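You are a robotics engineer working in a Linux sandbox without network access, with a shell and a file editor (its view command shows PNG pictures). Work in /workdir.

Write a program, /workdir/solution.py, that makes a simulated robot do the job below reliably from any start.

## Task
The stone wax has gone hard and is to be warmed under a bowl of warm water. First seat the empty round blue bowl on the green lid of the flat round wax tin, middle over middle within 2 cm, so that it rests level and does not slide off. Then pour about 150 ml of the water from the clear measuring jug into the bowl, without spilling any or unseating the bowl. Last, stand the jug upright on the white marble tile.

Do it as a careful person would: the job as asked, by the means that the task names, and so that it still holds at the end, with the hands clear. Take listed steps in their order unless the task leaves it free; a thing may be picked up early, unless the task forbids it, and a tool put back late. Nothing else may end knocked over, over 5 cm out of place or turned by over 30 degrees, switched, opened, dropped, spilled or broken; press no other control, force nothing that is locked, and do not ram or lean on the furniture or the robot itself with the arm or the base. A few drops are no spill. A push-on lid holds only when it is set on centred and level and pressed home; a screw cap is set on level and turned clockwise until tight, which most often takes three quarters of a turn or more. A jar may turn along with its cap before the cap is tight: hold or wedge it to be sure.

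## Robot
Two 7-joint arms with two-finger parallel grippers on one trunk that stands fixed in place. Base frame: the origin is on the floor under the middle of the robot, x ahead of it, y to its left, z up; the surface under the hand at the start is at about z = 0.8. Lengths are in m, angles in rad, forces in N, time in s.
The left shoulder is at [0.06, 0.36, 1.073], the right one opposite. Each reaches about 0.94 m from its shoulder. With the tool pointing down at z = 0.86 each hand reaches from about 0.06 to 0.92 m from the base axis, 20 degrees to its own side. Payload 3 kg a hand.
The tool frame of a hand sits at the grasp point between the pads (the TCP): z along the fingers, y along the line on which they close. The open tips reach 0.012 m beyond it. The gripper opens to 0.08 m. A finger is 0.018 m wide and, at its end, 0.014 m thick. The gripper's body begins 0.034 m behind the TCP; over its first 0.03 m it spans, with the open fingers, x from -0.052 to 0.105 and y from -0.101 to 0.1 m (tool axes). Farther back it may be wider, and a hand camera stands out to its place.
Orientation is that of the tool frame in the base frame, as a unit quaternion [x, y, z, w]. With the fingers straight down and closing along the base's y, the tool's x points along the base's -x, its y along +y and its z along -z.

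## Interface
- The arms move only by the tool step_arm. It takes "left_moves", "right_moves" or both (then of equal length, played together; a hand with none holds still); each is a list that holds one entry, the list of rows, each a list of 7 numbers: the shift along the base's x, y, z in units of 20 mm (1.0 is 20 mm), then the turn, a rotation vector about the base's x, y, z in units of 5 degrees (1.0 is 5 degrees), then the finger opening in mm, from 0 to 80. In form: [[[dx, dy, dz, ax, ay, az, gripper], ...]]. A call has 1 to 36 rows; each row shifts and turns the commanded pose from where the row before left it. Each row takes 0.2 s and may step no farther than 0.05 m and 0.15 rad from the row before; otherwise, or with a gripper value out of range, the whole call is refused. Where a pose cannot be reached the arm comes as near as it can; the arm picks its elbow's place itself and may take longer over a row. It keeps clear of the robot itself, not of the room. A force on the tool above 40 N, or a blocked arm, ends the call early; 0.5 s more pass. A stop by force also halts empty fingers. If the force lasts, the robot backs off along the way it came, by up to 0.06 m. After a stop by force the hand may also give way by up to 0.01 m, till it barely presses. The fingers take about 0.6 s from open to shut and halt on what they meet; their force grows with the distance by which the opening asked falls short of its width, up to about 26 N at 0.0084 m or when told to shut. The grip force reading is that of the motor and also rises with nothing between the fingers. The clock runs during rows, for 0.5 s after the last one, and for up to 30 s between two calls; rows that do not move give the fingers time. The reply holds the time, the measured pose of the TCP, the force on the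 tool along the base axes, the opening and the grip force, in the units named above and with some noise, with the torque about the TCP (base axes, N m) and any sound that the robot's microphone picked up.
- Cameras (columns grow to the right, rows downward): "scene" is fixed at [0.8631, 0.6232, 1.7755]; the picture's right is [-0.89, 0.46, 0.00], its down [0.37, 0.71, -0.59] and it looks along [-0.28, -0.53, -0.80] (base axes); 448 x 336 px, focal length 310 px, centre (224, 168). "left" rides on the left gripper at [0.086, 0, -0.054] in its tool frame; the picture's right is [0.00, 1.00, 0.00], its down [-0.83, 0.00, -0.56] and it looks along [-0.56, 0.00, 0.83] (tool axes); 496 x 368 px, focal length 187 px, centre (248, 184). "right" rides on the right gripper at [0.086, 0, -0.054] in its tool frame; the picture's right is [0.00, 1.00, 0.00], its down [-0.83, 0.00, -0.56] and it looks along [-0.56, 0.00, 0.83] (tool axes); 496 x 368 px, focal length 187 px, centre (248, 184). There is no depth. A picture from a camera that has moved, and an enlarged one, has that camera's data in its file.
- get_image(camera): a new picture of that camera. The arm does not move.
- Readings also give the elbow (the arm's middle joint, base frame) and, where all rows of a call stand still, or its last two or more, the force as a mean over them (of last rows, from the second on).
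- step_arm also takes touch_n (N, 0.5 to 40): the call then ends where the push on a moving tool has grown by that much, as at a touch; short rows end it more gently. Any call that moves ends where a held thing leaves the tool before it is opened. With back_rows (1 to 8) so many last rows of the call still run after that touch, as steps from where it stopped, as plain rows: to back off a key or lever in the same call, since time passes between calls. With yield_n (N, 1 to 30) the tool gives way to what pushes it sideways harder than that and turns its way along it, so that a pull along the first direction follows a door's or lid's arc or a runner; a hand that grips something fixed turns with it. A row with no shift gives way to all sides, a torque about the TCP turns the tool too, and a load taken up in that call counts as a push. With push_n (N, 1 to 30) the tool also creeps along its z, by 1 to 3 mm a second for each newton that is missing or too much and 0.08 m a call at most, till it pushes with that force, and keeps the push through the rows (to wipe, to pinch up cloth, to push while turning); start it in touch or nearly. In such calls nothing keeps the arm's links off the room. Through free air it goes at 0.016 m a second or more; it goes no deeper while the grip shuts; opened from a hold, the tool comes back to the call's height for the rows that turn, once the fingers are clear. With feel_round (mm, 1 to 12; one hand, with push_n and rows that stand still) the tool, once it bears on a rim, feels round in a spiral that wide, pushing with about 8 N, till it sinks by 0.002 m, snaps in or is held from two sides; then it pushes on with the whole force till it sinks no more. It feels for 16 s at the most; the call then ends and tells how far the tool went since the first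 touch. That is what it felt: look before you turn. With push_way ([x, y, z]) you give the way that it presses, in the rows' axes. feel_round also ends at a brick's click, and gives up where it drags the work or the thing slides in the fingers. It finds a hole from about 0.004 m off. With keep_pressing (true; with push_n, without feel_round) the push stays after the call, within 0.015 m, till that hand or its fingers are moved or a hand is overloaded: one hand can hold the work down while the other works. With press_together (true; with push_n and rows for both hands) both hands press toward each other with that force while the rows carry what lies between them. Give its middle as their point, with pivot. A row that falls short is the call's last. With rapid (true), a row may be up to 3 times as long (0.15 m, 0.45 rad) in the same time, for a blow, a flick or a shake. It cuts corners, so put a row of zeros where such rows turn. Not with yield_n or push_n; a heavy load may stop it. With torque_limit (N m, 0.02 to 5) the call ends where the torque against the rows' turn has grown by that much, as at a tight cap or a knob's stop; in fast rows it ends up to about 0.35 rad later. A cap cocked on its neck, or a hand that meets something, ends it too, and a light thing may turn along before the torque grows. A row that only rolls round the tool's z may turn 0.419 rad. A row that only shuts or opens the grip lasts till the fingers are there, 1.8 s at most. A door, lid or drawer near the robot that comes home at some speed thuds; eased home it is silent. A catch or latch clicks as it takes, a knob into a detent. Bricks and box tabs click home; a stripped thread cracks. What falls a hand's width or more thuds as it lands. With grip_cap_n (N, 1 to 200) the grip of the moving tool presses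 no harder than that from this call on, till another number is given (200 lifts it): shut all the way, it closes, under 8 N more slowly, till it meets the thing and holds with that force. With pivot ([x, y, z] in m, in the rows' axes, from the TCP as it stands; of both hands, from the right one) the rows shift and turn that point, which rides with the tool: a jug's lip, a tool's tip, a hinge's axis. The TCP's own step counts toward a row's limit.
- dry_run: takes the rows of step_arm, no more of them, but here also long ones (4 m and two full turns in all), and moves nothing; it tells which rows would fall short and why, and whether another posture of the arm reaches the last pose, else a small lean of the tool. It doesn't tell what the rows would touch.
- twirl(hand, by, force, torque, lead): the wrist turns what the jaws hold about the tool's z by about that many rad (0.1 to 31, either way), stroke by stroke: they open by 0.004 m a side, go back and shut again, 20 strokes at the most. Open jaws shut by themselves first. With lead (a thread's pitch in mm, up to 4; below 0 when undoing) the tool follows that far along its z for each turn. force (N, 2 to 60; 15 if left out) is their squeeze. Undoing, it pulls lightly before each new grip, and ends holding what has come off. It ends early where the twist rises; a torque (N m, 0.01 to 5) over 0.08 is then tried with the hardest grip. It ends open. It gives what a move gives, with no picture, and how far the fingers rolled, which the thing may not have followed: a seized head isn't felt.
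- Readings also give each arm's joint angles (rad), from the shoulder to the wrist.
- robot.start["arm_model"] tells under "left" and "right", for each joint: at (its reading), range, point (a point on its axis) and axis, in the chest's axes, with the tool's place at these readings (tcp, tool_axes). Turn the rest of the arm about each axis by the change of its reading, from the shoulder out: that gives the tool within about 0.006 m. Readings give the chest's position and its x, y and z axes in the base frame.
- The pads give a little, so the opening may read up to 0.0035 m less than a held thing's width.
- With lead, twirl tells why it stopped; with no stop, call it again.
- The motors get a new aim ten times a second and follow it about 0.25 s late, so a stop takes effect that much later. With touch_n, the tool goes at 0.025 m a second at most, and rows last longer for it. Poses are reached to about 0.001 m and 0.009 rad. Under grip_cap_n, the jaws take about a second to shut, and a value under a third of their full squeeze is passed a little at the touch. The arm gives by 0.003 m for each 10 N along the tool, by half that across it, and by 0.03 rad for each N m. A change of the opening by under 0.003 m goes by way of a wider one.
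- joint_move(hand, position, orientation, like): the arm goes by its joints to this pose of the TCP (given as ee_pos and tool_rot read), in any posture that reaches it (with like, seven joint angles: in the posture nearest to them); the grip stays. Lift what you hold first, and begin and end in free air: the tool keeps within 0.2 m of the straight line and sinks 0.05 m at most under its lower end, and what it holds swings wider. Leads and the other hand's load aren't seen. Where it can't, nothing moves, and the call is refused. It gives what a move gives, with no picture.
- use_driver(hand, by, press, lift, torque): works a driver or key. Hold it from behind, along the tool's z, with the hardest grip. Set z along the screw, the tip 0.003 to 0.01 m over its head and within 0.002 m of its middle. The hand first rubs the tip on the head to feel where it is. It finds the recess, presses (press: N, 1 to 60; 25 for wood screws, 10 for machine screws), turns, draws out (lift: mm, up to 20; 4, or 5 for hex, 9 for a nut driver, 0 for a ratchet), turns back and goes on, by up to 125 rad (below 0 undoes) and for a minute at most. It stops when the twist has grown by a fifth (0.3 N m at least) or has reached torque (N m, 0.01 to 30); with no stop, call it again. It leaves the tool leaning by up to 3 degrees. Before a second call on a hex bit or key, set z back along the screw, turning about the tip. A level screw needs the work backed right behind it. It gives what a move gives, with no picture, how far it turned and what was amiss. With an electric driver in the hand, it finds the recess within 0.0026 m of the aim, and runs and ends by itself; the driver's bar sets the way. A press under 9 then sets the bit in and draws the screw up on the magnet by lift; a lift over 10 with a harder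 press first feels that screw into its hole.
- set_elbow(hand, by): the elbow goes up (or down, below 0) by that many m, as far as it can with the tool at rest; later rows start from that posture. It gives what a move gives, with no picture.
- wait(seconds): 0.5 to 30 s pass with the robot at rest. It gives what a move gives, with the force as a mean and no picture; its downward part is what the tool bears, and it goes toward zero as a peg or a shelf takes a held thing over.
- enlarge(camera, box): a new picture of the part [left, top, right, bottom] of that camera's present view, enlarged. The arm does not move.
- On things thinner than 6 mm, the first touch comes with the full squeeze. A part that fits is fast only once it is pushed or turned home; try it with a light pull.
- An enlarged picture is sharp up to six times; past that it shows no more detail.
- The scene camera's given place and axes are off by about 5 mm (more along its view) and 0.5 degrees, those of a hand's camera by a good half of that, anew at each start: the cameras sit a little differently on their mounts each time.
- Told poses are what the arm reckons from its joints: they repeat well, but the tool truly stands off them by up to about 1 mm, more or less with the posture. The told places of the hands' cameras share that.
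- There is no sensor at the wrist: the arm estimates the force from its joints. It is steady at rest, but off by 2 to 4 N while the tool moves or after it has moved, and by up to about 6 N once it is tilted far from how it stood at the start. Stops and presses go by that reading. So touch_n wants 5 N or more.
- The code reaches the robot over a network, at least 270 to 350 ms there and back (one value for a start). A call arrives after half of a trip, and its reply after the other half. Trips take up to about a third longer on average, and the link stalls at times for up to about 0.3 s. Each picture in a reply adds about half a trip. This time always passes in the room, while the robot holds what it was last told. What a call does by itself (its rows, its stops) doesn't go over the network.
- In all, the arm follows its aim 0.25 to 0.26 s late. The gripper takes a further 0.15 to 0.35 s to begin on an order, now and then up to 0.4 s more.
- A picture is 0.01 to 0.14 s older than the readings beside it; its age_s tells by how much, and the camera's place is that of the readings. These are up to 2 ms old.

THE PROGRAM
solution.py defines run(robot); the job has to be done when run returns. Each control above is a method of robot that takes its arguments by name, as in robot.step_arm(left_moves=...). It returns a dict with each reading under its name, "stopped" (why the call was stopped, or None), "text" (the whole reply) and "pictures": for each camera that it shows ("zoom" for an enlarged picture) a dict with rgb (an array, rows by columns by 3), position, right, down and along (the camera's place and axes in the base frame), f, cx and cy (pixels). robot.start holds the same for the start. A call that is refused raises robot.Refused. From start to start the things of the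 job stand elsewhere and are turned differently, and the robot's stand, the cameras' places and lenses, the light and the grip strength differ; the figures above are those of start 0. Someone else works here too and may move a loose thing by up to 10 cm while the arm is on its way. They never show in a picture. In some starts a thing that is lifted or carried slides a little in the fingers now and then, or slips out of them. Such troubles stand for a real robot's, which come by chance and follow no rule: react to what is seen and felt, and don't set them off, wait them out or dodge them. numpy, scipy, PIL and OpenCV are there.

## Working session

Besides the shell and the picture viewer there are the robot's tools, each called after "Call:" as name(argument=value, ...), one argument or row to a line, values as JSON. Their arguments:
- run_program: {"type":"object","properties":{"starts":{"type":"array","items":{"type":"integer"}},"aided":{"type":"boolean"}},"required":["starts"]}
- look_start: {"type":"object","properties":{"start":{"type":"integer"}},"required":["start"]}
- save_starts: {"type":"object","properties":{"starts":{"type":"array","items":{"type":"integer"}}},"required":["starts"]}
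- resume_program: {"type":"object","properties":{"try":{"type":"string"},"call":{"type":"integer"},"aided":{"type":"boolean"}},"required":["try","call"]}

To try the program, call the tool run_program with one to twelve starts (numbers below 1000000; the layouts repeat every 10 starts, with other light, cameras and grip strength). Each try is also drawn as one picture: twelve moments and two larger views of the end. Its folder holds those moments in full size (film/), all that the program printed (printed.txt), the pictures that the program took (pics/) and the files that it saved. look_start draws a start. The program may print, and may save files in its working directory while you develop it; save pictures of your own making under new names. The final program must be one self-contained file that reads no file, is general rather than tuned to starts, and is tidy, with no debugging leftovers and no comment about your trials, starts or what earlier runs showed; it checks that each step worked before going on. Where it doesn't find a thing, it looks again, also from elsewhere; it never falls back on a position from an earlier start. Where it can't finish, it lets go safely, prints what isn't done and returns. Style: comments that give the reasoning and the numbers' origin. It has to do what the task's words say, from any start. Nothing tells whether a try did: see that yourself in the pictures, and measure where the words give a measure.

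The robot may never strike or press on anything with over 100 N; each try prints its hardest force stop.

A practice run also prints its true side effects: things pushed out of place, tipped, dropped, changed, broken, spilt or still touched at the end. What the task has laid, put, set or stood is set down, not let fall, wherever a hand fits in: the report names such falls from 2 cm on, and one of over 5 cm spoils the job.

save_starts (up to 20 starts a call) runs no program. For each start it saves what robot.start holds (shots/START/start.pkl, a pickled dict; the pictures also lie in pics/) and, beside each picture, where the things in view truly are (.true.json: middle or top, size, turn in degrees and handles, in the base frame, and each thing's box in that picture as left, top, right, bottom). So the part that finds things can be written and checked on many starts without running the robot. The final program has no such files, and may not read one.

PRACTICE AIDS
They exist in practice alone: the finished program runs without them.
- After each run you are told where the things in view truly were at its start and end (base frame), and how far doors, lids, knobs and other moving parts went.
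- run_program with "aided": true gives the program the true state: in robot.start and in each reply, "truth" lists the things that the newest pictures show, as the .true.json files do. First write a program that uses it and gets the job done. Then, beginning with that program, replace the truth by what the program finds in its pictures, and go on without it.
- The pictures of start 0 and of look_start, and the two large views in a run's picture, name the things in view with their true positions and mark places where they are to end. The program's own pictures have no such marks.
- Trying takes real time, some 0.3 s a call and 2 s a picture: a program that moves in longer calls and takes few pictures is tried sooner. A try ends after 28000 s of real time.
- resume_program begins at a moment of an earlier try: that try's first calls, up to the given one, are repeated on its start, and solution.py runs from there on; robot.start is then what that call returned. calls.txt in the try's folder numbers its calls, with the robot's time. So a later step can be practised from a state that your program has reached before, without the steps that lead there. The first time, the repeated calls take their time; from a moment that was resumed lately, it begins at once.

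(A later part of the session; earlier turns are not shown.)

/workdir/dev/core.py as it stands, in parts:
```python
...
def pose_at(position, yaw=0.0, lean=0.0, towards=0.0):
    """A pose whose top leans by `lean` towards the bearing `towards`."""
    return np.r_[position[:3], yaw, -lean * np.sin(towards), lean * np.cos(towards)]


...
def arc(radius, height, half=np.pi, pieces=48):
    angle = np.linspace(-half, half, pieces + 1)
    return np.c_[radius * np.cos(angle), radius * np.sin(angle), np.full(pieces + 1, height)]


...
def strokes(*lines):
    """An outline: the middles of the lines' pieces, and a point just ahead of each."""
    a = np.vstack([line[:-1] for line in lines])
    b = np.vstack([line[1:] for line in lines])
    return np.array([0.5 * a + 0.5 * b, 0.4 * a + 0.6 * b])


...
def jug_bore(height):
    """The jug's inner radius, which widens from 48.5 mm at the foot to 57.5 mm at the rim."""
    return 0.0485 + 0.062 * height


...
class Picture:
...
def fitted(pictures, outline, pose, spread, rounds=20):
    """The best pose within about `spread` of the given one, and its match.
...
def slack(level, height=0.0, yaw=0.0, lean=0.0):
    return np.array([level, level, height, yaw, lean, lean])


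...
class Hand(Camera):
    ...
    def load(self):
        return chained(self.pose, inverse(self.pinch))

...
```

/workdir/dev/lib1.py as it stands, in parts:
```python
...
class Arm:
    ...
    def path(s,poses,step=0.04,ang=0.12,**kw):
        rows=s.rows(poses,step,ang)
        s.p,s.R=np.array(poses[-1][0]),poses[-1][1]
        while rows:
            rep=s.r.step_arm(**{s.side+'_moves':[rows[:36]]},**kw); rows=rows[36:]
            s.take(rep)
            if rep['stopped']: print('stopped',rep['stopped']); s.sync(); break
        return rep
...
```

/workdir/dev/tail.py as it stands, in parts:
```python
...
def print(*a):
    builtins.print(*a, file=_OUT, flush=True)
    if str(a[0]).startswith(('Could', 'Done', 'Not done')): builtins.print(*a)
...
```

Call:
run_program(
  starts=[110,111,112,113,114,115,116,117,118,119],
)

```text
start 110: the program ran to its end; ended at 189 s after 107 calls; force stops 0; side effects: none; picture: runs/035_start110/film.png
truly, at the start (base frame, m): water bowl middle [0.681, 0.431, 0.84], turned 85.0 degrees; wax tin lid middle [0.653, 0.05, 0.825], turned -90.0 degrees; measuring jug middle [0.617, -0.45, 0.872], turned -19.0 degrees; marble floor tile middle [0.821, -0.174, 0.804], turned 153.0 degrees; stone wax tin middle [0.653, 0.05, 0.814], turned -90.0 degrees
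truly, at the end (base frame, m): water bowl middle [0.65, 0.051, 0.872], turned 89.0 degrees; wax tin lid middle [0.653, 0.05, 0.825], turned -90.0 degrees; measuring jug middle [0.811, -0.183, 0.881], turned -135.0 degrees; marble floor tile middle [0.821, -0.174, 0.804], turned 153.0 degrees
truly, parts that move: left bench drawer slides from 0 (shut) to 360 (open) mm: 0 at the start, 0 to 0 on the way, 0 at the end; right bench drawer slides from 0 (shut) to 360 (open) mm: 0 at the start, 0 to 0 on the way, 0 at the end
Could not seat the bowl: the left fingers did not close on the wall.
Done: the bowl is on the tin with about 149 ml, the jug on the tile.

start 111: the program ran to its end; ended at 166 s after 94 calls; force stops 0; side effects: none; picture: runs/035_start111/film.png
truly, at the start (base frame, m): water bowl middle [0.656, 0.454, 0.84], turned 10.0 degrees; wax tin lid middle [0.65, 0.124, 0.825], turned -90.0 degrees; measuring jug middle [0.515, -0.345, 0.872], turned -42.0 degrees; marble floor tile middle [0.825, -0.367, 0.804], turned 99.0 degrees; stone wax tin middle [0.65, 0.124, 0.814], turned -90.0 degrees
truly, at the end (base frame, m): water bowl middle [0.65, 0.124, 0.872], turned -72.0 degrees; wax tin lid middle [0.65, 0.124, 0.825], turned -90.0 degrees; measuring jug middle [0.819, -0.378, 0.881], turned -150.0 degrees; marble floor tile middle [0.825, -0.367, 0.804], turned 99.0 degrees
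truly, parts that move: left bench drawer slides from 0 (shut) to 360 (open) mm: 0 at the start, 0 to 0 on the way, 0 at the end
Done: the bowl is on the tin with about 155 ml, the jug on the tile.

start 112: the program ran to its end; ended at 152 s after 92 calls; force stops 0; side effects: none; picture: runs/035_start112/film.png
truly, at the start (base frame, m): water bowl middle [0.751, 0.366, 0.84], turned 124.0 degrees; wax tin lid middle [0.707, 0.0, 0.825], turned -90.0 degrees; measuring jug middle [0.616, -0.326, 0.872], turned -81.0 degrees; marble floor tile middle [0.89, -0.389, 0.804], turned -31.0 degrees; stone wax tin middle [0.707, 0.0, 0.814], turned -90.0 degrees
truly, at the end (base frame, m): water bowl middle [0.706, 0.0, 0.872], turned 53.0 degrees; measuring jug middle [0.877, -0.392, 0.881], turned -150.0 degrees; marble floor tile middle [0.89, -0.389, 0.804], turned -31.0 degrees
truly, parts that move: left bench drawer slides from 0 (shut) to 360 (open) mm: 0 at the start, 0 to 0 on the way, 0 at the end; right bench drawer slides from 0 (shut) to 360 (open) mm: 0 at the start, 0 to 0 on the way, 0 at the end
Done: the bowl is on the tin with about 152 ml, the jug on the tile.

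start 113: the program ran to its end; ended at 163 s after 93 calls; force stops 0; side effects: none; picture: runs/035_start113/film.png
truly, at the start (base frame, m): water bowl middle [0.828, 0.35, 0.84], turned -124.0 degrees; wax tin lid middle [0.7, -0.048, 0.825], turned -90.0 degrees; measuring jug middle [0.565, -0.452, 0.872], turned -28.0 degrees; marble floor tile middle [0.928, -0.322, 0.804], turned 163.0 degrees; stone wax tin middle [0.7, -0.048, 0.814], turned -90.0 degrees
truly, at the end (base frame, m): water bowl middle [0.697, -0.047, 0.872], turned 167.0 degrees; measuring jug middle [0.906, -0.326, 0.881], turned -145.0 degrees; marble floor tile middle [0.928, -0.322, 0.804], turned 163.0 degrees
truly, parts that move: left bench drawer slides from 0 (shut) to 360 (open) mm: 0 at the start, 0 to 0 on the way, 0 at the end; right bench drawer slides from 0 (shut) to 360 (open) mm: 0 at the start, 0 to 0 on the way, 0 at the end
Done: the bowl is on the tin with about 144 ml, the jug on the tile.

start 114: the program ran to its end; ended at 169 s after 97 calls; force stops 0; side effects: none; picture: runs/035_start114/film.png
truly, at the start (base frame, m): water bowl middle [0.841, 0.284, 0.84], turned 16.0 degrees; wax tin lid middle [0.706, 0.0, 0.825], turned -90.0 degrees; measuring jug middle [0.651, -0.296, 0.872], turned 6.0 degrees; marble floor tile middle [0.899, -0.223, 0.804], turned -170.0 degrees
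truly, at the end (base frame, m): water bowl middle [0.705, 0.001, 0.872], turned -49.0 degrees; wax tin lid middle [0.706, 0.0, 0.825], turned -90.0 degrees; measuring jug middle [0.895, -0.228, 0.881], turned -140.0 degrees; marble floor tile middle [0.899, -0.223, 0.804], turned -170.0 degrees
truly, parts that move: left bench drawer slides from 0 (shut) to 360 (open) mm: 0 at the start, 0 to 0 on the way, 0 at the end; right bench drawer slides from 0 (shut) to 360 (open) mm: 0 at the start, 0 to 0 on the way, 0 at the end
Done: the bowl is on the tin with about 147 ml, the jug on the tile.

start 115: the program ran to its end; ended at 172 s after 96 calls; force stops 0; side effects: none; picture: runs/035_start115/film.png
truly, at the start (base frame, m): water bowl middle [0.551, 0.305, 0.84], turned 170.0 degrees; wax tin lid middle [0.65, -0.131, 0.825], turned -90.0 degrees; measuring jug middle [0.512, -0.534, 0.872], turned -152.0 degrees; marble floor tile middle [0.845, -0.502, 0.804], turned -77.0 degrees; stone wax tin middle [0.65, -0.131, 0.814], turned -90.0 degrees
truly, at the end (base frame, m): water bowl middle [0.651, -0.131, 0.872], turned 107.0 degrees; measuring jug middle [0.831, -0.506, 0.881], turned -158.0 degrees; marble floor tile middle [0.845, -0.502, 0.804], turned -77.0 degrees
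truly, parts that move: left bench drawer slides from 0 (shut) to 360 (open) mm: 0 at the start, 0 to 0 on the way, 0 at the end; right bench drawer slides from 0 (shut) to 360 (open) mm: 0 at the start, 0 to 0 on the way, 0 at the end
Done: the bowl is on the tin with about 147 ml, the jug on the tile.

start 116: the program ran to its end; ended at 210 s after 123 calls; force stops 0; side effects: none; picture: runs/035_start116/film.png
truly, at the start (base frame, m): water bowl middle [0.693, 0.369, 0.84], turned 35.0 degrees; wax tin lid middle [0.732, 0.0, 0.825], turned -90.0 degrees; measuring jug middle [0.605, -0.484, 0.872], turned -71.0 degrees; marble floor tile middle [0.936, -0.199, 0.804], turned 69.0 degrees; stone wax tin middle [0.732, 0.0, 0.814], turned -90.0 degrees
truly, at the end (base frame, m): water bowl middle [0.729, 0.0, 0.872], turned -37.0 degrees; measuring jug middle [0.896, -0.209, 0.881], turned -136.0 degrees; marble floor tile middle [0.936, -0.199, 0.804], turned 69.0 degrees
truly, parts that move: left bench drawer slides from 0 (shut) to 360 (open) mm: 0 at the start, 0 to 0 on the way, 0 at the end
Could not pour the water: the jug has slid too far in the fingers.
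Done: the bowl is on the tin with about 147 ml, the jug on the tile.

start 117: the program ran to its end; ended at 170 s after 97 calls; force stops 0; side effects: none; picture: runs/035_start117/film.png
truly, at the start (base frame, m): water bowl middle [0.721, 0.274, 0.84], turned 120.0 degrees; wax tin lid middle [0.655, 0.05, 0.825], turned -90.0 degrees; measuring jug middle [0.642, -0.346, 0.872], turned 19.0 degrees; marble floor tile middle [0.902, -0.287, 0.804], turned 139.0 degrees; stone wax tin middle [0.655, 0.05, 0.814], turned -90.0 degrees
truly, at the end (base frame, m): water bowl middle [0.655, 0.05, 0.872], turned 55.0 degrees; wax tin lid middle [0.655, 0.05, 0.825], turned -90.0 degrees; measuring jug middle [0.895, -0.293, 0.881], turned -141.0 degrees; marble floor tile middle [0.902, -0.287, 0.804], turned 139.0 degrees
truly, parts that move: left bench drawer slides from 0 (shut) to 360 (open) mm: 0 at the start, 0 to 0 on the way, 0 at the end; right bench drawer slides from 0 (shut) to 360 (open) mm: 0 at the start, 0 to 0 on the way, 0 at the end
Done: the bowl is on the tin with about 149 ml, the jug on the tile.

start 118: the program ran to its end; ended at 233 s after 119 calls; force stops 0; side effects: none; picture: runs/035_start118/film.png
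truly, at the start (base frame, m): water bowl middle [0.707, 0.17, 0.84], turned 48.0 degrees; wax tin lid middle [0.715, -0.05, 0.825], turned -90.0 degrees; measuring jug middle [0.56, -0.255, 0.872], turned 108.0 degrees; marble floor tile middle [0.804, -0.444, 0.804], turned -47.0 degrees; stone wax tin middle [0.715, -0.05, 0.814], turned -90.0 degrees
truly, at the end (base frame, m): water bowl middle [0.712, -0.05, 0.872], turned -9.0 degrees; measuring jug middle [0.788, -0.447, 0.881], turned -152.0 degrees; marble floor tile middle [0.804, -0.444, 0.804], turned -47.0 degrees
truly, parts that move: left bench drawer slides from 0 (shut) to 360 (open) mm: 0 at the start, 0 to 0 on the way, 0 at the end; right bench drawer slides from 0 (shut) to 360 (open) mm: 0 at the start, 0 to 0 on the way, 0 at the end
Could not seat the bowl: the bowl has slid to the finger tips.
Done: the bowl is on the tin with about 147 ml, the jug on the tile.

start 119: the program ran to its end; ended at 174 s after 96 calls; force stops 0; side effects: none; picture: runs/035_start119/film.png
truly, at the start (base frame, m): water bowl middle [0.79, 0.457, 0.84], turned 165.0 degrees; wax tin lid middle [0.695, 0.0, 0.825], turned -90.0 degrees; measuring jug middle [0.611, -0.169, 0.872], turned 95.0 degrees; marble floor tile middle [0.887, -0.172, 0.804], turned 152.0 degrees; stone wax tin middle [0.695, 0.0, 0.814], turned -90.0 degrees
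truly, at the end (base frame, m): water bowl middle [0.695, -0.001, 0.872], turned 88.0 degrees; measuring jug middle [0.881, -0.181, 0.881], turned -134.0 degrees; marble floor tile middle [0.887, -0.172, 0.804], turned 152.0 degrees
truly, parts that move: left bench drawer slides from 0 (shut) to 360 (open) mm: 0 at the start, 0 to 0 on the way, 0 at the end
Done: the bowl is on the tin with about 144 ml, the jug on the tile.
```

View /workdir/runs/035_start116/film.png

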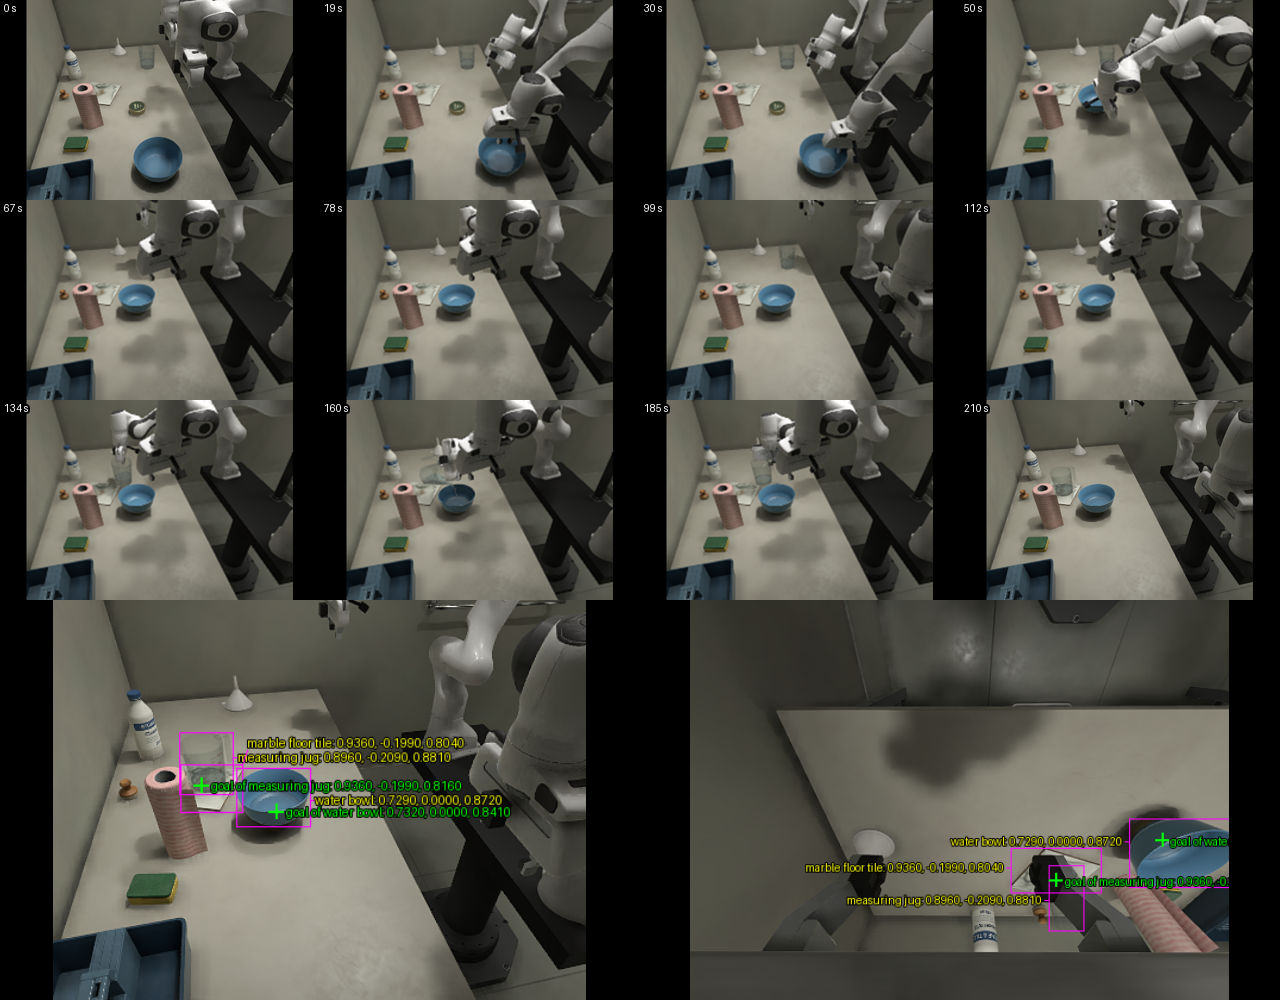

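View /workdir/runs/035_start110/film.png

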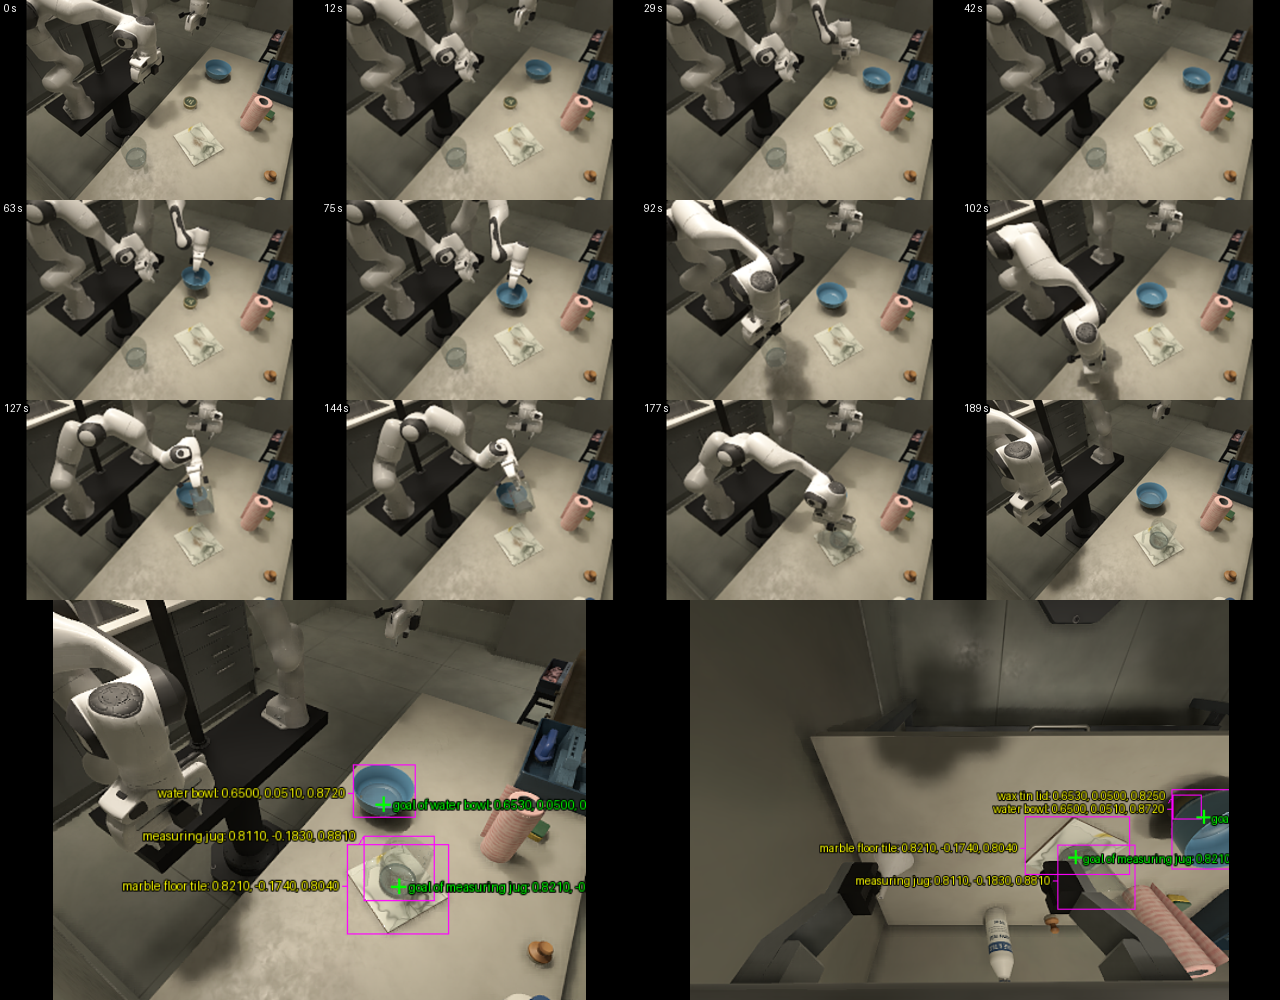

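View /workdir/runs/035_start118/film.png

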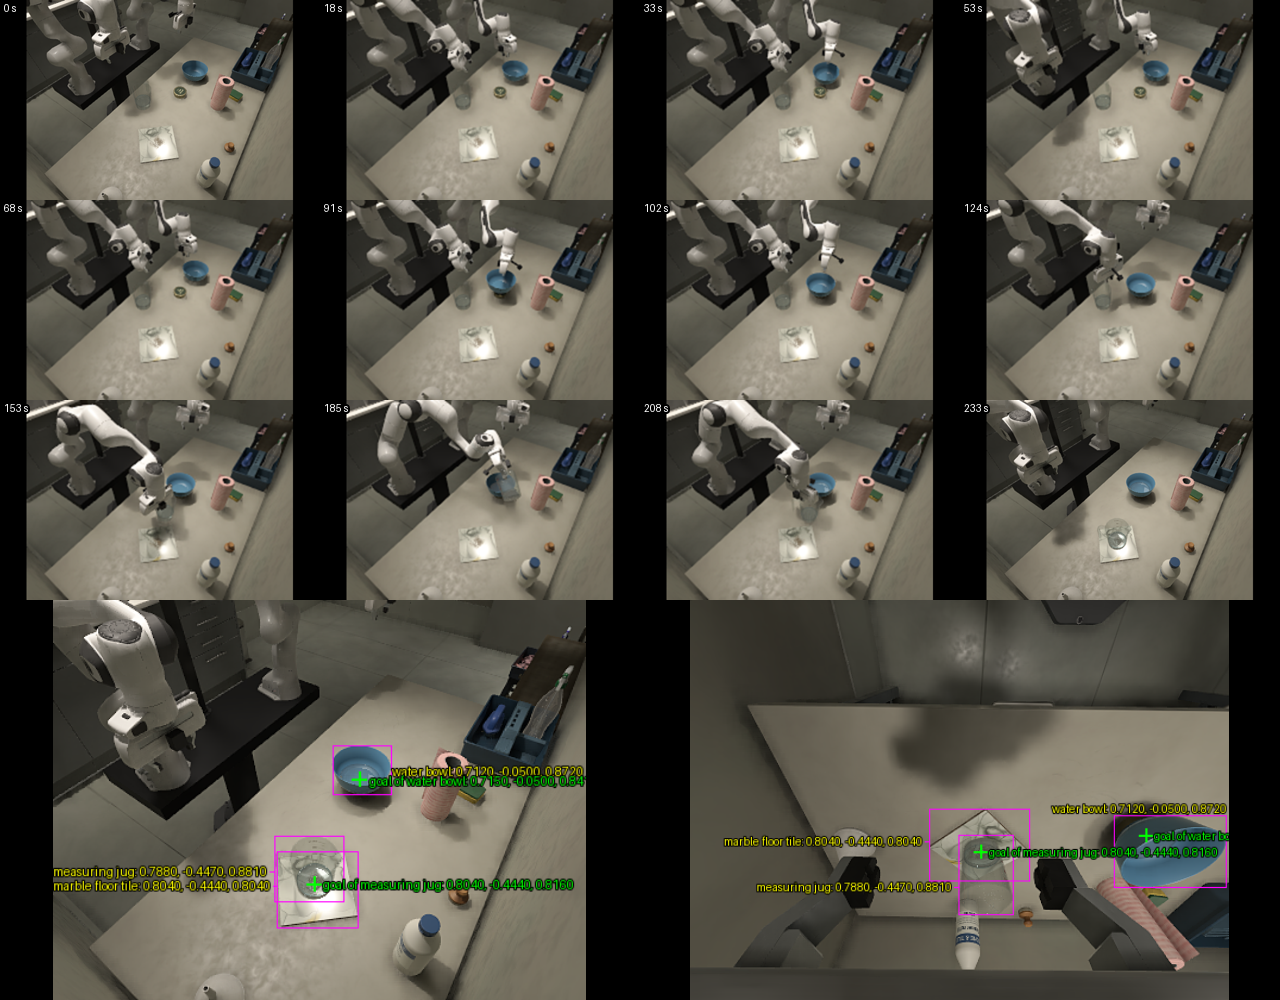

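```bash
cd /workdir && ls runs/035_start116 runs/035_start116/film runs/035_start116/pics | head -120; cat runs/035_start116/printed.txt
```

```text
runs/035_start116:
calls.txt
film
film.png
pics
printed.txt
solution.py

runs/035_start116/film:
00_0s.png
01_19s.png
02_30s.png
03_50s.png
04_67s.png
05_78s.png
06_99s.png
07_112s.png
08_134s.png
09_160s.png
10_185s.png
11_210s.png

runs/035_start116/pics:
000_left.json
000_left.png
000_right.json
000_right.png
000_scene.json
000_scene.png
002_right.json
002_right.png
005_left.json
005_left.png
006_left.json
006_left.png
007_right.json
007_right.png
012_left.json
012_left.png
013_zoom.json
013_zoom.png
016_left.json
016_left.png
017_zoom.json
017_zoom.png
027_right.json
027_right.png
028_zoom.json
028_zoom.png
029_left.json
029_left.png
030_zoom.json
030_zoom.png
033_left.json
033_left.png
034_zoom.json
034_zoom.png
038_zoom.json
038_zoom.png
041_zoom.json
041_zoom.png
043_left.json
043_left.png
044_zoom.json
044_zoom.png
050_right.json
050_right.png
051_zoom.json
051_zoom.png
055_right.json
055_right.png
061_right.json
061_right.png
062_zoom.json
062_zoom.png
064_right.json
064_right.png
065_zoom.json
065_zoom.png
081_right.json
081_right.png
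082_zoom.json
082_zoom.png
085_right.json
085_right.png
090_right.json
090_right.png
092_zoom.json
092_zoom.png
094_right.json
094_right.png
095_zoom.json
095_zoom.png
099_right.json
099_right.png
100_zoom.json
100_zoom.png
102_right.json
102_right.png
103_zoom.json
103_zoom.png
104_left.json
104_left.png
105_zoom.json
105_zoom.png
116_left.json
116_left.png
117_zoom.json
117_zoom.png
124_zoom.json
124_zoom.png
128_left.json
128_left.png
129_zoom.json
129_zoom.png
134_right.json
134_right.png
135_zoom.json
135_zoom.png
139_right.json
Could not pour the water: the jug has slid too far in the fingers.
Done: the bowl is on the tin with about 147 ml, the jug on the tile.
```

```bash
cd /workdir && sed -n 1,45p runs/035_start110/calls.txt | cut -c1-200; ls dev; echo; grep -n "" runs/035_start111/calls.txt | sed -n 40,125p | cut -c1-120
```

```text
1 2.6 s step_arm
2 2.9 s get_image
3 6.3 s step_arm
4 6.6 s get_image
5 7.5 s get_image
6 8.2 s get_image
7 9.0 s dry_run
8 12.2 s step_arm
9 16.6 s step_arm
10 16.9 s get_image
11 17.8 s enlarge
12 19.5 s step_arm
13 23.1 s step_arm
14 24.7 s step_arm
15 26.3 s step_arm
16 28.5 s step_arm
17 32.9 s step_arm
18 36.7 s step_arm
19 37.0 s get_image
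20 37.8 s get_image
21 38.7 s dry_run
22 42.5 s step_arm
23 46.9 s step_arm
24 47.2 s get_image
25 48.0 s enlarge
26 49.7 s step_arm
27 53.3 s step_arm
28 54.9 s step_arm
29 56.9 s step_arm
30 62.7 s step_arm
31 63.0 s dry_run
32 63.3 s get_image
33 64.2 s enlarge
34 64.9 s get_image
35 65.3 s enlarge
36 69.2 s step_arm
37 69.5 s get_image
38 70.0 s enlarge
39 72.1 s step_arm
40 74.0 s step_arm
41 75.4 s step_arm
42 75.7 s enlarge
43 77.5 s step_arm
44 79.7 s step_arm
45 80.0 s enlarge
base2.py
bdrop.py
bowlfeat.npy
brief.py
build.py
cal.pkl
collect.py
core.py
core_022.py
core_031.py
core_v0.py
d.py
drop.py
dump.py
ed.py
lib0.py
lib1.py
m.png
mont.py
near.py
nopour.py
offc.py
ov0.png
ov1.png
ov2.png
ov3.png
ov4.png
overview.py
reach.py
rect.py
see0.py
settle.py
showlog.py
sum.py
t1.py
t10.py
t11.py
t12.py
t13.py
t2.py
t3.py
t4.py
t5.py
t6.py
t7.py
t8.py
t9.py
tags.py
tail.py
total.py
u.py
vol.py

40:40 64.8 s enlarge
41:41 65.6 s dry_run
42:42 67.7 s step_arm
43:43 68.0 s get_image
44:44 69.9 s step_arm
45:45 73.5 s step_arm
46:46 75.2 s step_arm
47:47 75.5 s get_image
48:48 76.0 s enlarge
49:49 78.0 s step_arm
50:50 78.3 s get_image
51:51 78.9 s enlarge
52:52 82.3 s step_arm
53:53 87.6 s step_arm
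54:54 87.9 s get_image
55:55 88.4 s enlarge
56:56 89.1 s get_image
57:57 89.8 s enlarge
58:58 90.5 s dry_run
59:59 97.0 s step_arm
60:60 100.8 s step_arm
61:61 103.7 s wait
62:62 106.0 s step_arm
63:63 107.3 s wait
64:64 107.7 s enlarge
65:65 109.4 s step_arm
66:66 113.4 s step_arm
67:67 116.2 s wait
68:68 118.6 s step_arm
69:69 119.9 s wait
70:70 120.2 s enlarge
71:71 126.2 s step_arm
72:72 128.3 s step_arm
73:73 128.6 s get_image
74:74 129.3 s enlarge
75:75 129.9 s dry_run
76:76 131.3 s step_arm
77:77 131.7 s get_image
78:78 132.2 s enlarge
79:79 137.9 s step_arm
80:80 140.7 s step_arm
81:81 141.1 s get_image
82:82 141.6 s enlarge
83:83 145.5 s step_arm
84:84 145.8 s get_image
85:85 149.7 s step_arm
86:86 151.0 s step_arm
87:87 152.7 s step_arm
88:88 154.9 s step_arm
89:89 155.2 s get_image
90:90 155.9 s get_image
91:91 156.9 s get_image
92:92 157.6 s enlarge
93:93 161.3 s step_arm
94:94 165.3 s step_arm
```

```bash
cd /workdir && cat dev/vol.py; echo ----; cat dev/near.py; echo ----; cat dev/build.py; echo ---; cat dev/mont.py; ls runs/035_start110/pics | grep png | tr '\n' ' '; echo; ls runs/035_start111/pics | grep png | tr '\n' ' '; cat runs/035_start111/pics/*zoom.json | head -30
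```

```text
import numpy as np
def held(th,lip,r0=0.0485,r1=0.0575,z0=0.003,H=0.145):
    z=np.linspace(z0,H,400); r=r0+(r1-r0)*z/H
    x=np.clip((lip+(z-H)/np.tan(th))/r,-1,1)
    return np.trapezoid(r*r*(np.arccos(x)-x*np.sqrt(1-x*x)),z)*1e6
for d in range(56,86,2): print(d,[round(held(np.radians(d),l)) for l in (0.0575,0.065,0.072)])
----
# first put the jug near the tin, turned by chance
_ftt = Job.find_the_things
def find_the_things(self):
    _ftt(self)
    if 'done' not in LAST:
        LAST['done'] = 1
        k = int(self.robot.start['pictures']['scene']['rgb'].sum())
        for j in range(8):
            yaw = (k * 37 + j * 45) % 360
            place = pose_at(self.known['tin'][:3] + .16 * heading(-100 * DEG) + JUG_LIFT * UP, yaw * DEG)
            if self.take_jug(CARRYING_PINCHES, [place]): break
        print('NEAR yaw', yaw)
        self.carry_jug(place); self.set_jug_down(TABLE); self.let_go(); self.known = {}
        _ftt(self)
Job.find_the_things = find_the_things
----
import sys
s=open('/workdir/dev/core.py').read()+open('/workdir/dev/tail.py').read()
for f in sys.argv[1:]: s+='\n'+open('/workdir/dev/'+f+'.py').read()
open('/workdir/solution.py','w').write(s)
compile(s,'solution.py','exec')
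---
import sys,cv2,numpy as np
out=sys.argv[1]; cols=int(sys.argv[2]); ims=[cv2.imread(f) for f in sys.argv[3:]]
h=max(i.shape[0] for i in ims); w=max(i.shape[1] for i in ims)
o=[]
for f,i in zip(sys.argv[3:],ims):
    i=cv2.copyMakeBorder(i,0,h-i.shape[0],0,w-i.shape[1],cv2.BORDER_CONSTANT); cv2.putText(i,'/'.join(f.split('/')[-3::2]),(3,14),0,0.45,(0,255,255),1); o.append(i)
while len(o)%cols: o.append(o[0]*0)
cv2.imwrite(out,np.vstack([np.hstack(o[k:k+cols]) for k in range(0,len(o),cols)]))
000_left.png 000_right.png 000_scene.png 002_right.png 005_left.png 006_left.png 007_right.png 012_left.png 013_zoom.png 025_left.png 026_right.png 031_left.png 032_zoom.png 042_right.png 043_zoom.png 044_left.png 045_zoom.png 048_left.png 049_zoom.png 054_zoom.png 057_zoom.png 058_left.png 060_zoom.png 066_right.png 067_zoom.png 071_right.png 077_right.png 078_zoom.png 080_right.png 081_zoom.png 085_right.png 086_zoom.png 089_right.png 090_zoom.png 091_left.png 092_zoom.png 101_zoom.png 108_zoom.png 112_left.png 113_zoom.png 116_right.png 117_zoom.png 121_right.png 127_right.png 128_right.png 129_left.png 130_zoom.png 
000_left.png 000_right.png 000_scene.png 002_right.png 005_left.png 006_left.png 007_right.png 014_left.png 015_zoom.png 024_right.png 025_zoom.png 026_left.png 027_zoom.png 030_left.png 031_zoom.png 036_zoom.png 039_zoom.png 040_left.png 042_zoom.png 048_right.png 049_zoom.png 053_right.png 058_right.png 059_zoom.png 061_right.png 062_zoom.png 067_right.png 068_zoom.png 069_left.png 070_zoom.png 079_zoom.png 087_zoom.png 091_left.png 092_zoom.png 095_right.png 096_zoom.png 100_right.png 101_zoom.png 104_right.png 110_right.png 111_right.png 112_left.png 113_zoom.png {"position": [0.5264, 0.522, 0.9878], "right": [0.9593, 0.1514, 0.2387], "down": [-0.0048, -0.8357,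 0.5491], "along": [0.2827, -0.5279, -0.8009], "f": 239.1, "cx": 179.1, "cy": 198.1, "age_s": 0.099}{"position": [0.3391, 0.0082, 1.0055], "right": [-0.3391, 0.9407, -0.0003], "down": [0.4099, 0.1481, 0.9], "along": [0.8468, 0.3051, -0.4357], "f": 1187.4, "cx": 254.3, "cy": 272.8, "age_s": 0.086}{"position": [0.3391, 0.0082, 1.0055], "right": [-0.3391, 0.9407, -0.0003], "down": [0.4099, 0.1481, 0.9], "along": [0.8468, 0.3051, -0.4357], "f": 515.7, "cx": 22.0, "cy": 69.6, "age_s": 0.101}{"position": [0.3392, 0.0082, 1.0055], "right": [-0.3391, 0.9407, -0.0003], "down": [0.4099, 0.1481, 0.9], "along": [0.8468, 0.3051, -0.4357], "f": 506.4, "cx": 249.4, "cy": 40.6, "age_s": 0.081}{"position": [0.3391, 0.0082, 1.0055], "right": [-0.3391, 0.9407, -0.0003], "down": [0.4098, 0.148, 0.9], "along": [0.8468, 0.305, -0.4357], "f": 1020.0, "cx": 250.7, "cy": 257.6, "age_s": 0.099}{"position": [0.3391, 0.0083, 1.0055], "right": [-0.3392, 0.9407, -0.0003], "down": [0.4098, 0.1481, 0.9], "along": [0.8468, 0.3051, -0.4357], "f": 1020.0, "cx": 250.7, "cy": 257.6, "age_s": 0.105}{"position": [0.7008, 0.264, 1.0018], "right": [0.276, -0.9214, 0.2736], "down": [-0.8301, -0.085, 0.5511], "along": [-0.4846, -0.3792, -0.7883], "f": 223.7, "cx": 199.6, "cy": 187.0, "age_s": 0.082}{"position": [0.4238, -0.3438, 1.1584], "right": [-0.0387, 0.9992, -0.0003], "down": [0.8723, 0.0339, 0.4878], "along": [0.4875, 0.0187, -0.873], "f": 433.8, "cx": 245.7, "cy": 274.4, "age_s": 0.091}{"position": [0.4424, -0.4214, 0.9709], "right": [-0.3292, 0.9425, 0.0587], "down": [0.791, 0.2413, 0.5622], "along": [0.5157, 0.2314, -0.8249], "f": 395.0, "cx": 126.6, "cy": 194.6, "age_s": 0.086}{"position": [0.4428, -0.4218, 1.001], "right": [-0.3291, 0.9427, 0.0551], "down": [0.7904, 0.2431, 0.5624], "along": [0.5168,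 0.2287, -0.8251], "f": 398.1, "cx": 125.7, "cy": 195.7, "age_s": 0.082}{"position": [0.6137, -0.1435, 1.0026], "right": [0.2462, 0.9675, 0.0573], "down": [0.7929, -0.235, 0.5622], "along": [0.5574, -0.0929, -0.8251], "f": 400.4, "cx": 125.0, "cy": 199.0, "age_s": 0.106}{"position": [0.5368, 0.4383, 1.1957], "right": [0.9401, 0.3406, -0.0063], "down": [0.2475, -0.6702, 0.6997], "along": [0.2341, -0.6594, -0.7145], "f": 649.1, "cx": 249.7, "cy": 135.4, "age_s": 0.076}{"position": [0.5368, 0.4383, 1.1957], "right": [0.9401, 0.3406, -0.0063], "down": [0.2475, -0.6702, 0.6997], "along": [0.2342, -0.6594, -0.7145], "f": 843.9, "cx": 248.0, "cy": 159.2, "age_s": 0.086}{"position": [0.5368, 0.4383, 1.1957], "right": [0.9401, 0.3406, -0.0063], "down": [0.2475, -0.6702, 0.6997], "along": [0.2341, -0.6594, -0.7145], "f": 843.9, "cx": 248.0, "cy": 159.2, "age_s": 0.089}{"position": [0.5368, 0.4382, 1.1957], "right": [0.9402, 0.3405, -0.0063], "down": [0.2474, -0.6703, 0.6997], "along": [0.2341, -0.6594, -0.7145], "f": 649.1, "cx": 249.7, "cy": 135.4, "age_s": 0.103}{"position": [0.6127, -0.1423, 1.0011], "right": [0.2425, 0.9685, 0.0561], "down": [0.7931, -0.2313, 0.5634], "along": [0.5587, -0.0922, -0.8243], "f": 437.9, "cx": 128.7, "cy": 224.9, "age_s": 0.099}{"position": [0.7048, -0.1309, 0.9992], "right": [0.9982, -0.0151, 0.0585], "down": [-0.0456, -0.8239, 0.5649], "along": [0.0397, -0.5665, -0.8231], "f": 433.1, "cx": 130.0, "cy": 222.2, "age_s": 0.086}{"position": [0.5367, 0.4382, 1.1958], "right": [0.9402, 0.3405, -0.0062], "down": [0.2474, -0.6702, 0.6997], "along": [0.2342, -0.6594, -0.7144], "f": 649.1, "cx": 249.7, "cy": 135.4, "age_s": 0.091}
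```

```bash
cd /workdir && cat > dev/xcheck.py <<'E'
import sys,glob,json,cv2,numpy as np
sys.path.insert(0,'/workdir/dev')
from core import *
for d in sorted(glob.glob(f'/workdir/runs/{sys.argv[1]}_start*')):
    seq=[]
    for f in sorted(glob.glob(d+'/pics/*_zoom.json')):
        m=json.load(open(f)); p=np.array(m['position']); a=np.array(m['along'])
        if p[1]<0 and 0.985<p[2]<1.03 and a[2]<-0.78 and 330<m['f']<520:
            m['rgb']=cv2.imread(f[:-4]+'png')[...,::-1].copy()
            pic=Picture(m,np.zeros(3))
            # ray through the picture's middle; ring radius follows its height in the jug
            ray=np.array([(248-m['cx'])/m['f'],(184-m['cy'])/m['f'],1])@pic.axes
            foot=p[2]-0.171
            best=None
            for lev in np.arange(0.016,0.06,0.004):
                mid=p+ray*(foot+lev-p[2])/ray[2]
                pose,mt=fitted([pic],strokes(arc(jug_bore(lev),0.0,pieces=72)),pose_at(mid),slack(0.012,0.004),15)
                if best is None or mt>best[0]: best=(mt,pose[2]-foot)
            seq.append((f[-13:-10],round(best[1]*1000,1),round(float(best[0]),2)))
    lv=[float(s[1]) for s in seq]
    k=int(np.argmin(np.diff(lv)))
    ml=np.pi*jug_bore((lv[k]+lv[k+1])/2000)**2*(lv[k]-lv[k+1])*1000
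    print(d[-3:],[(a,float(b),c) for a,b,c in seq],'-> %.0f ml'%ml)
E
python3 dev/xcheck.py 035; python3 dev/mont.py /tmp/m110.png 2 runs/035_start110/pics/012_left.png runs/035_start110/film/01_12s.png runs/035_start110/film/02_29s.png runs/035_start110/pics/025_left.png
```

```text
110 [('081', 45.5, 0.81), ('086', 45.1, 0.84), ('090', 45.4, 0.83), ('117', 26.8, 0.81)] -> 150 ml
111 [('062', 36.1, 0.8), ('068', 38.7, 0.83), ('096', 20.4, 0.78), ('101', 19.9, 0.79)] -> 146 ml
112 [('059', 39.4, 0.82), ('065', 39.9, 0.86), ('093', 20.0, 0.82), ('098', 20.4, 0.82)] -> 159 ml
113 [('061', 41.1, 0.81), ('066', 40.6, 0.81), ('095', 23.2, 0.76), ('101', 22.5, 0.78)] -> 139 ml
114 [('066', 46.7, 0.63), ('072', 47.6, 0.7), ('076', 48.0, 0.71), ('104', 28.8, 0.62)] -> 156 ml
115 [('062', 44.8, 0.71), ('067', 45.5, 0.77), ('071', 45.0, 0.73), ('099', 26.9, 0.66), ('104', 27.0, 0.69)] -> 146 ml
116 [('065', 20.0, 0.51), ('095', 38.1, 0.73), ('100', 37.3, 0.71), ('103', 38.0, 0.72), ('135', 19.7, 0.73)] -> 145 ml
117 [('067', 44.0, 0.68), ('072', 42.1, 0.77), ('101', 24.2, 0.71), ('106', 24.0, 0.73)] -> 144 ml
118 [('095', 42.7, 0.71), ('102', 42.3, 0.72), ('105', 42.1, 0.75), ('132', 23.6, 0.69)] -> 148 ml
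119 [('062', 46.2, 0.76), ('069', 43.8, 0.84), ('073', 43.9, 0.84), ('103', 25.5, 0.78)] -> 148 ml
```

View /tmp/m110.png

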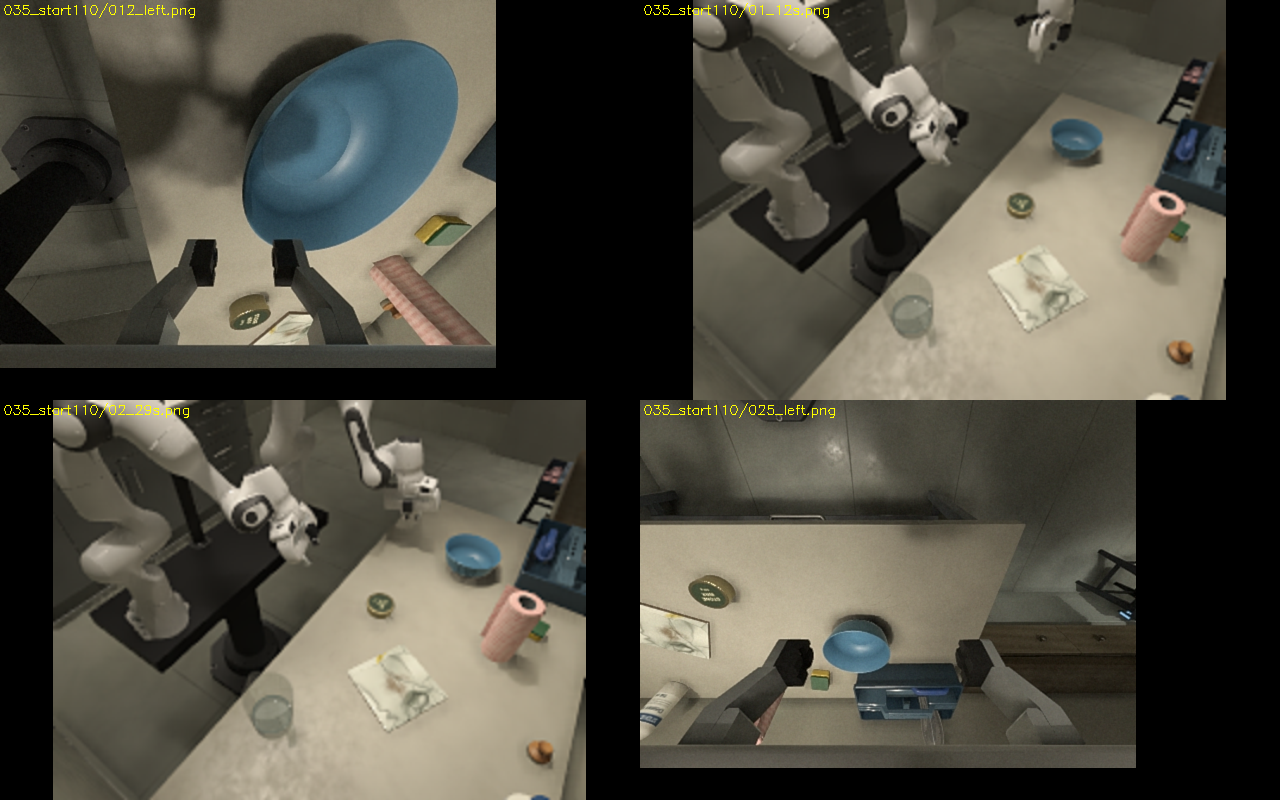

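```bash
cd /workdir && cp dev/core.py dev/core_035.py && python3 dev/build.py near && cat dev/tail.py | head -70
```

```text
# ================= debug tail =================
import builtins, time as _time, traceback, pickle
np.set_printoptions(precision=4, suppress=True, linewidth=200)
_OUT = open('out.txt', 'a')
def print(*a):
    builtins.print(*a, file=_OUT, flush=True)
    if str(a[0]).startswith(('Could', 'Done', 'Not done')): builtins.print(*a)
TRUTH = {}; PICS = []
NAMES = {'bowl': 'water bowl', 'tin': 'wax tin lid', 'jug': 'measuring jug', 'tile': 'marble floor tile'}
class Spy:
    def __init__(s, robot):
        s._r = robot; s.start = robot.start; s.Refused = robot.Refused; s.n = 0; s.clock = 0; s.note(robot.start)
    def note(s, r):
        s.clock = r.get('clock', s.clock)
        for k, c in (r.get('pictures') or {}).items(): PICS.append((s.n, k, c['position'], {x['name']: x for x in r.get('truth', []) or []}))
        for x in r.get('truth', []) or []:
            old = TRUTH.get(x['name']); TRUTH[x['name']] = x
    def __getattr__(s, name):
        f = getattr(s._r, name)
        def call(**kw):
            s.n += 1
            r = f(**kw); s.note(r)
            if name == 'step_arm':
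                side = 'left' if 'left_moves' in kw else 'right'
                if VERBOSE or r['stopped']:
                    print(f"   #{s.n} t{s.clock:.1f} {side} rows {len(kw[side+'_moves'][0])}", np.array(r[side+'_ee_pos']), 'F', np.round(r[side+'_ft_force'], 1), 'w', r[side+'_width'], 'q7', r[side+'_joint angles'][6] if side+'_joint angles' in r else '', (r['stopped'] or '')[:90])
            if name == 'dry_run' and 'every row is in reach' not in r['text']: print('   dry', r['text'][23:110])
            return r
        return call
def true_pose(n):
    T = TRUTH.get(NAMES[n])
    if T is None: return None
    c = np.array(T['centre'], float); yaw = T['yaw'] * DEG
    if n == 'jug': c = c - .0125 * heading(yaw); yaw += np.pi
    return np.r_[c[:2], .8 if n == 'tin' else T['foot_top_z'][0], yaw, T['tilt']]
def err(n, p):
    if p is None: return 'None'
    t = true_pose(n)
    if t is None: return str(p)
    return f"{p[:3]} lean {np.hypot(*p[4:])/DEG:.1f} | err mm {np.round((p[:3]-t[:3])*1000,1)} yaw {wrapped(p[3]-t[3])/DEG:.0f} true tilt {t[4]}"
LAST = {}
_fitted = fitted
def fitted(*a, **k):
    r = _fitted(*a, **k); LAST['m'] = r[1]; LAST['p'] = r[0]; return r
_note = Job.note
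def note(self, thing, c):
    r = _note(self, thing, c); LAST['m'] = max([x[1] for x in c], default=-1); return r
Job.note = note
def watch(cls, name, show=None):
    f = getattr(cls, name)
    def g(self, *a, **k):
        if show is None: print(f'#{SPY.n} t{SPY.clock:.1f} > {name}', getattr(self, 'name', ''))
        r = f(self, *a, **k)
        if show: print(f'#{SPY.n} t{SPY.clock:.1f} {name}', show(self, a, r), f"(m {LAST.get('m',0):.2f})")
        return r
    g.__name__ = name; setattr(cls, name, g)
def W(cls, name, show=None):
    if hasattr(cls, name): watch(cls, name, show)
for n in ('find_the_things', 'seat_the_bowl', 'take_bowl', 'pour_the_water', 'take_jug', 'stand_the_jug', 'make_room','set_jug_down','check_the_bowl'): W(Job, n)
for n in ('put_back', 'release', 'take'): W(Hand, n)
W(Hand, 'calibrate', lambda s, a, r: r * 1000)
W(Job, 'glance', lambda s, a, r: f'{a[0].name} {a[1].name} ' + err(a[1].name, r))
W(Job, 'survey', lambda s, a, r: '; '.join(t.name + ' ' + err(t.name, s.known[t.name]) for t in a[1:]))
W(Job, 'measure_bowl', lambda s, a, r: err('bowl', r))
W(Job, 'measure_tin', lambda s, a, r: err('tin', r))
W(Job, 'tin_stays', lambda s, a, r: f'{r} ' + err('tin', LAST['p']))
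W(Job, 'place_on_tile', lambda s, a, r: f'{r[:2]} off {s.off_tile_middle(r):.3f}')
W(Job, 'follow_bowl', lambda s, a, r: f'pinch {s.left.pinch} ' + err('bowl', s.left.load()))
W(Job, 'measure_jug', lambda s, a, r: err('jug', r) + f' level {s.level:.3f}')
```

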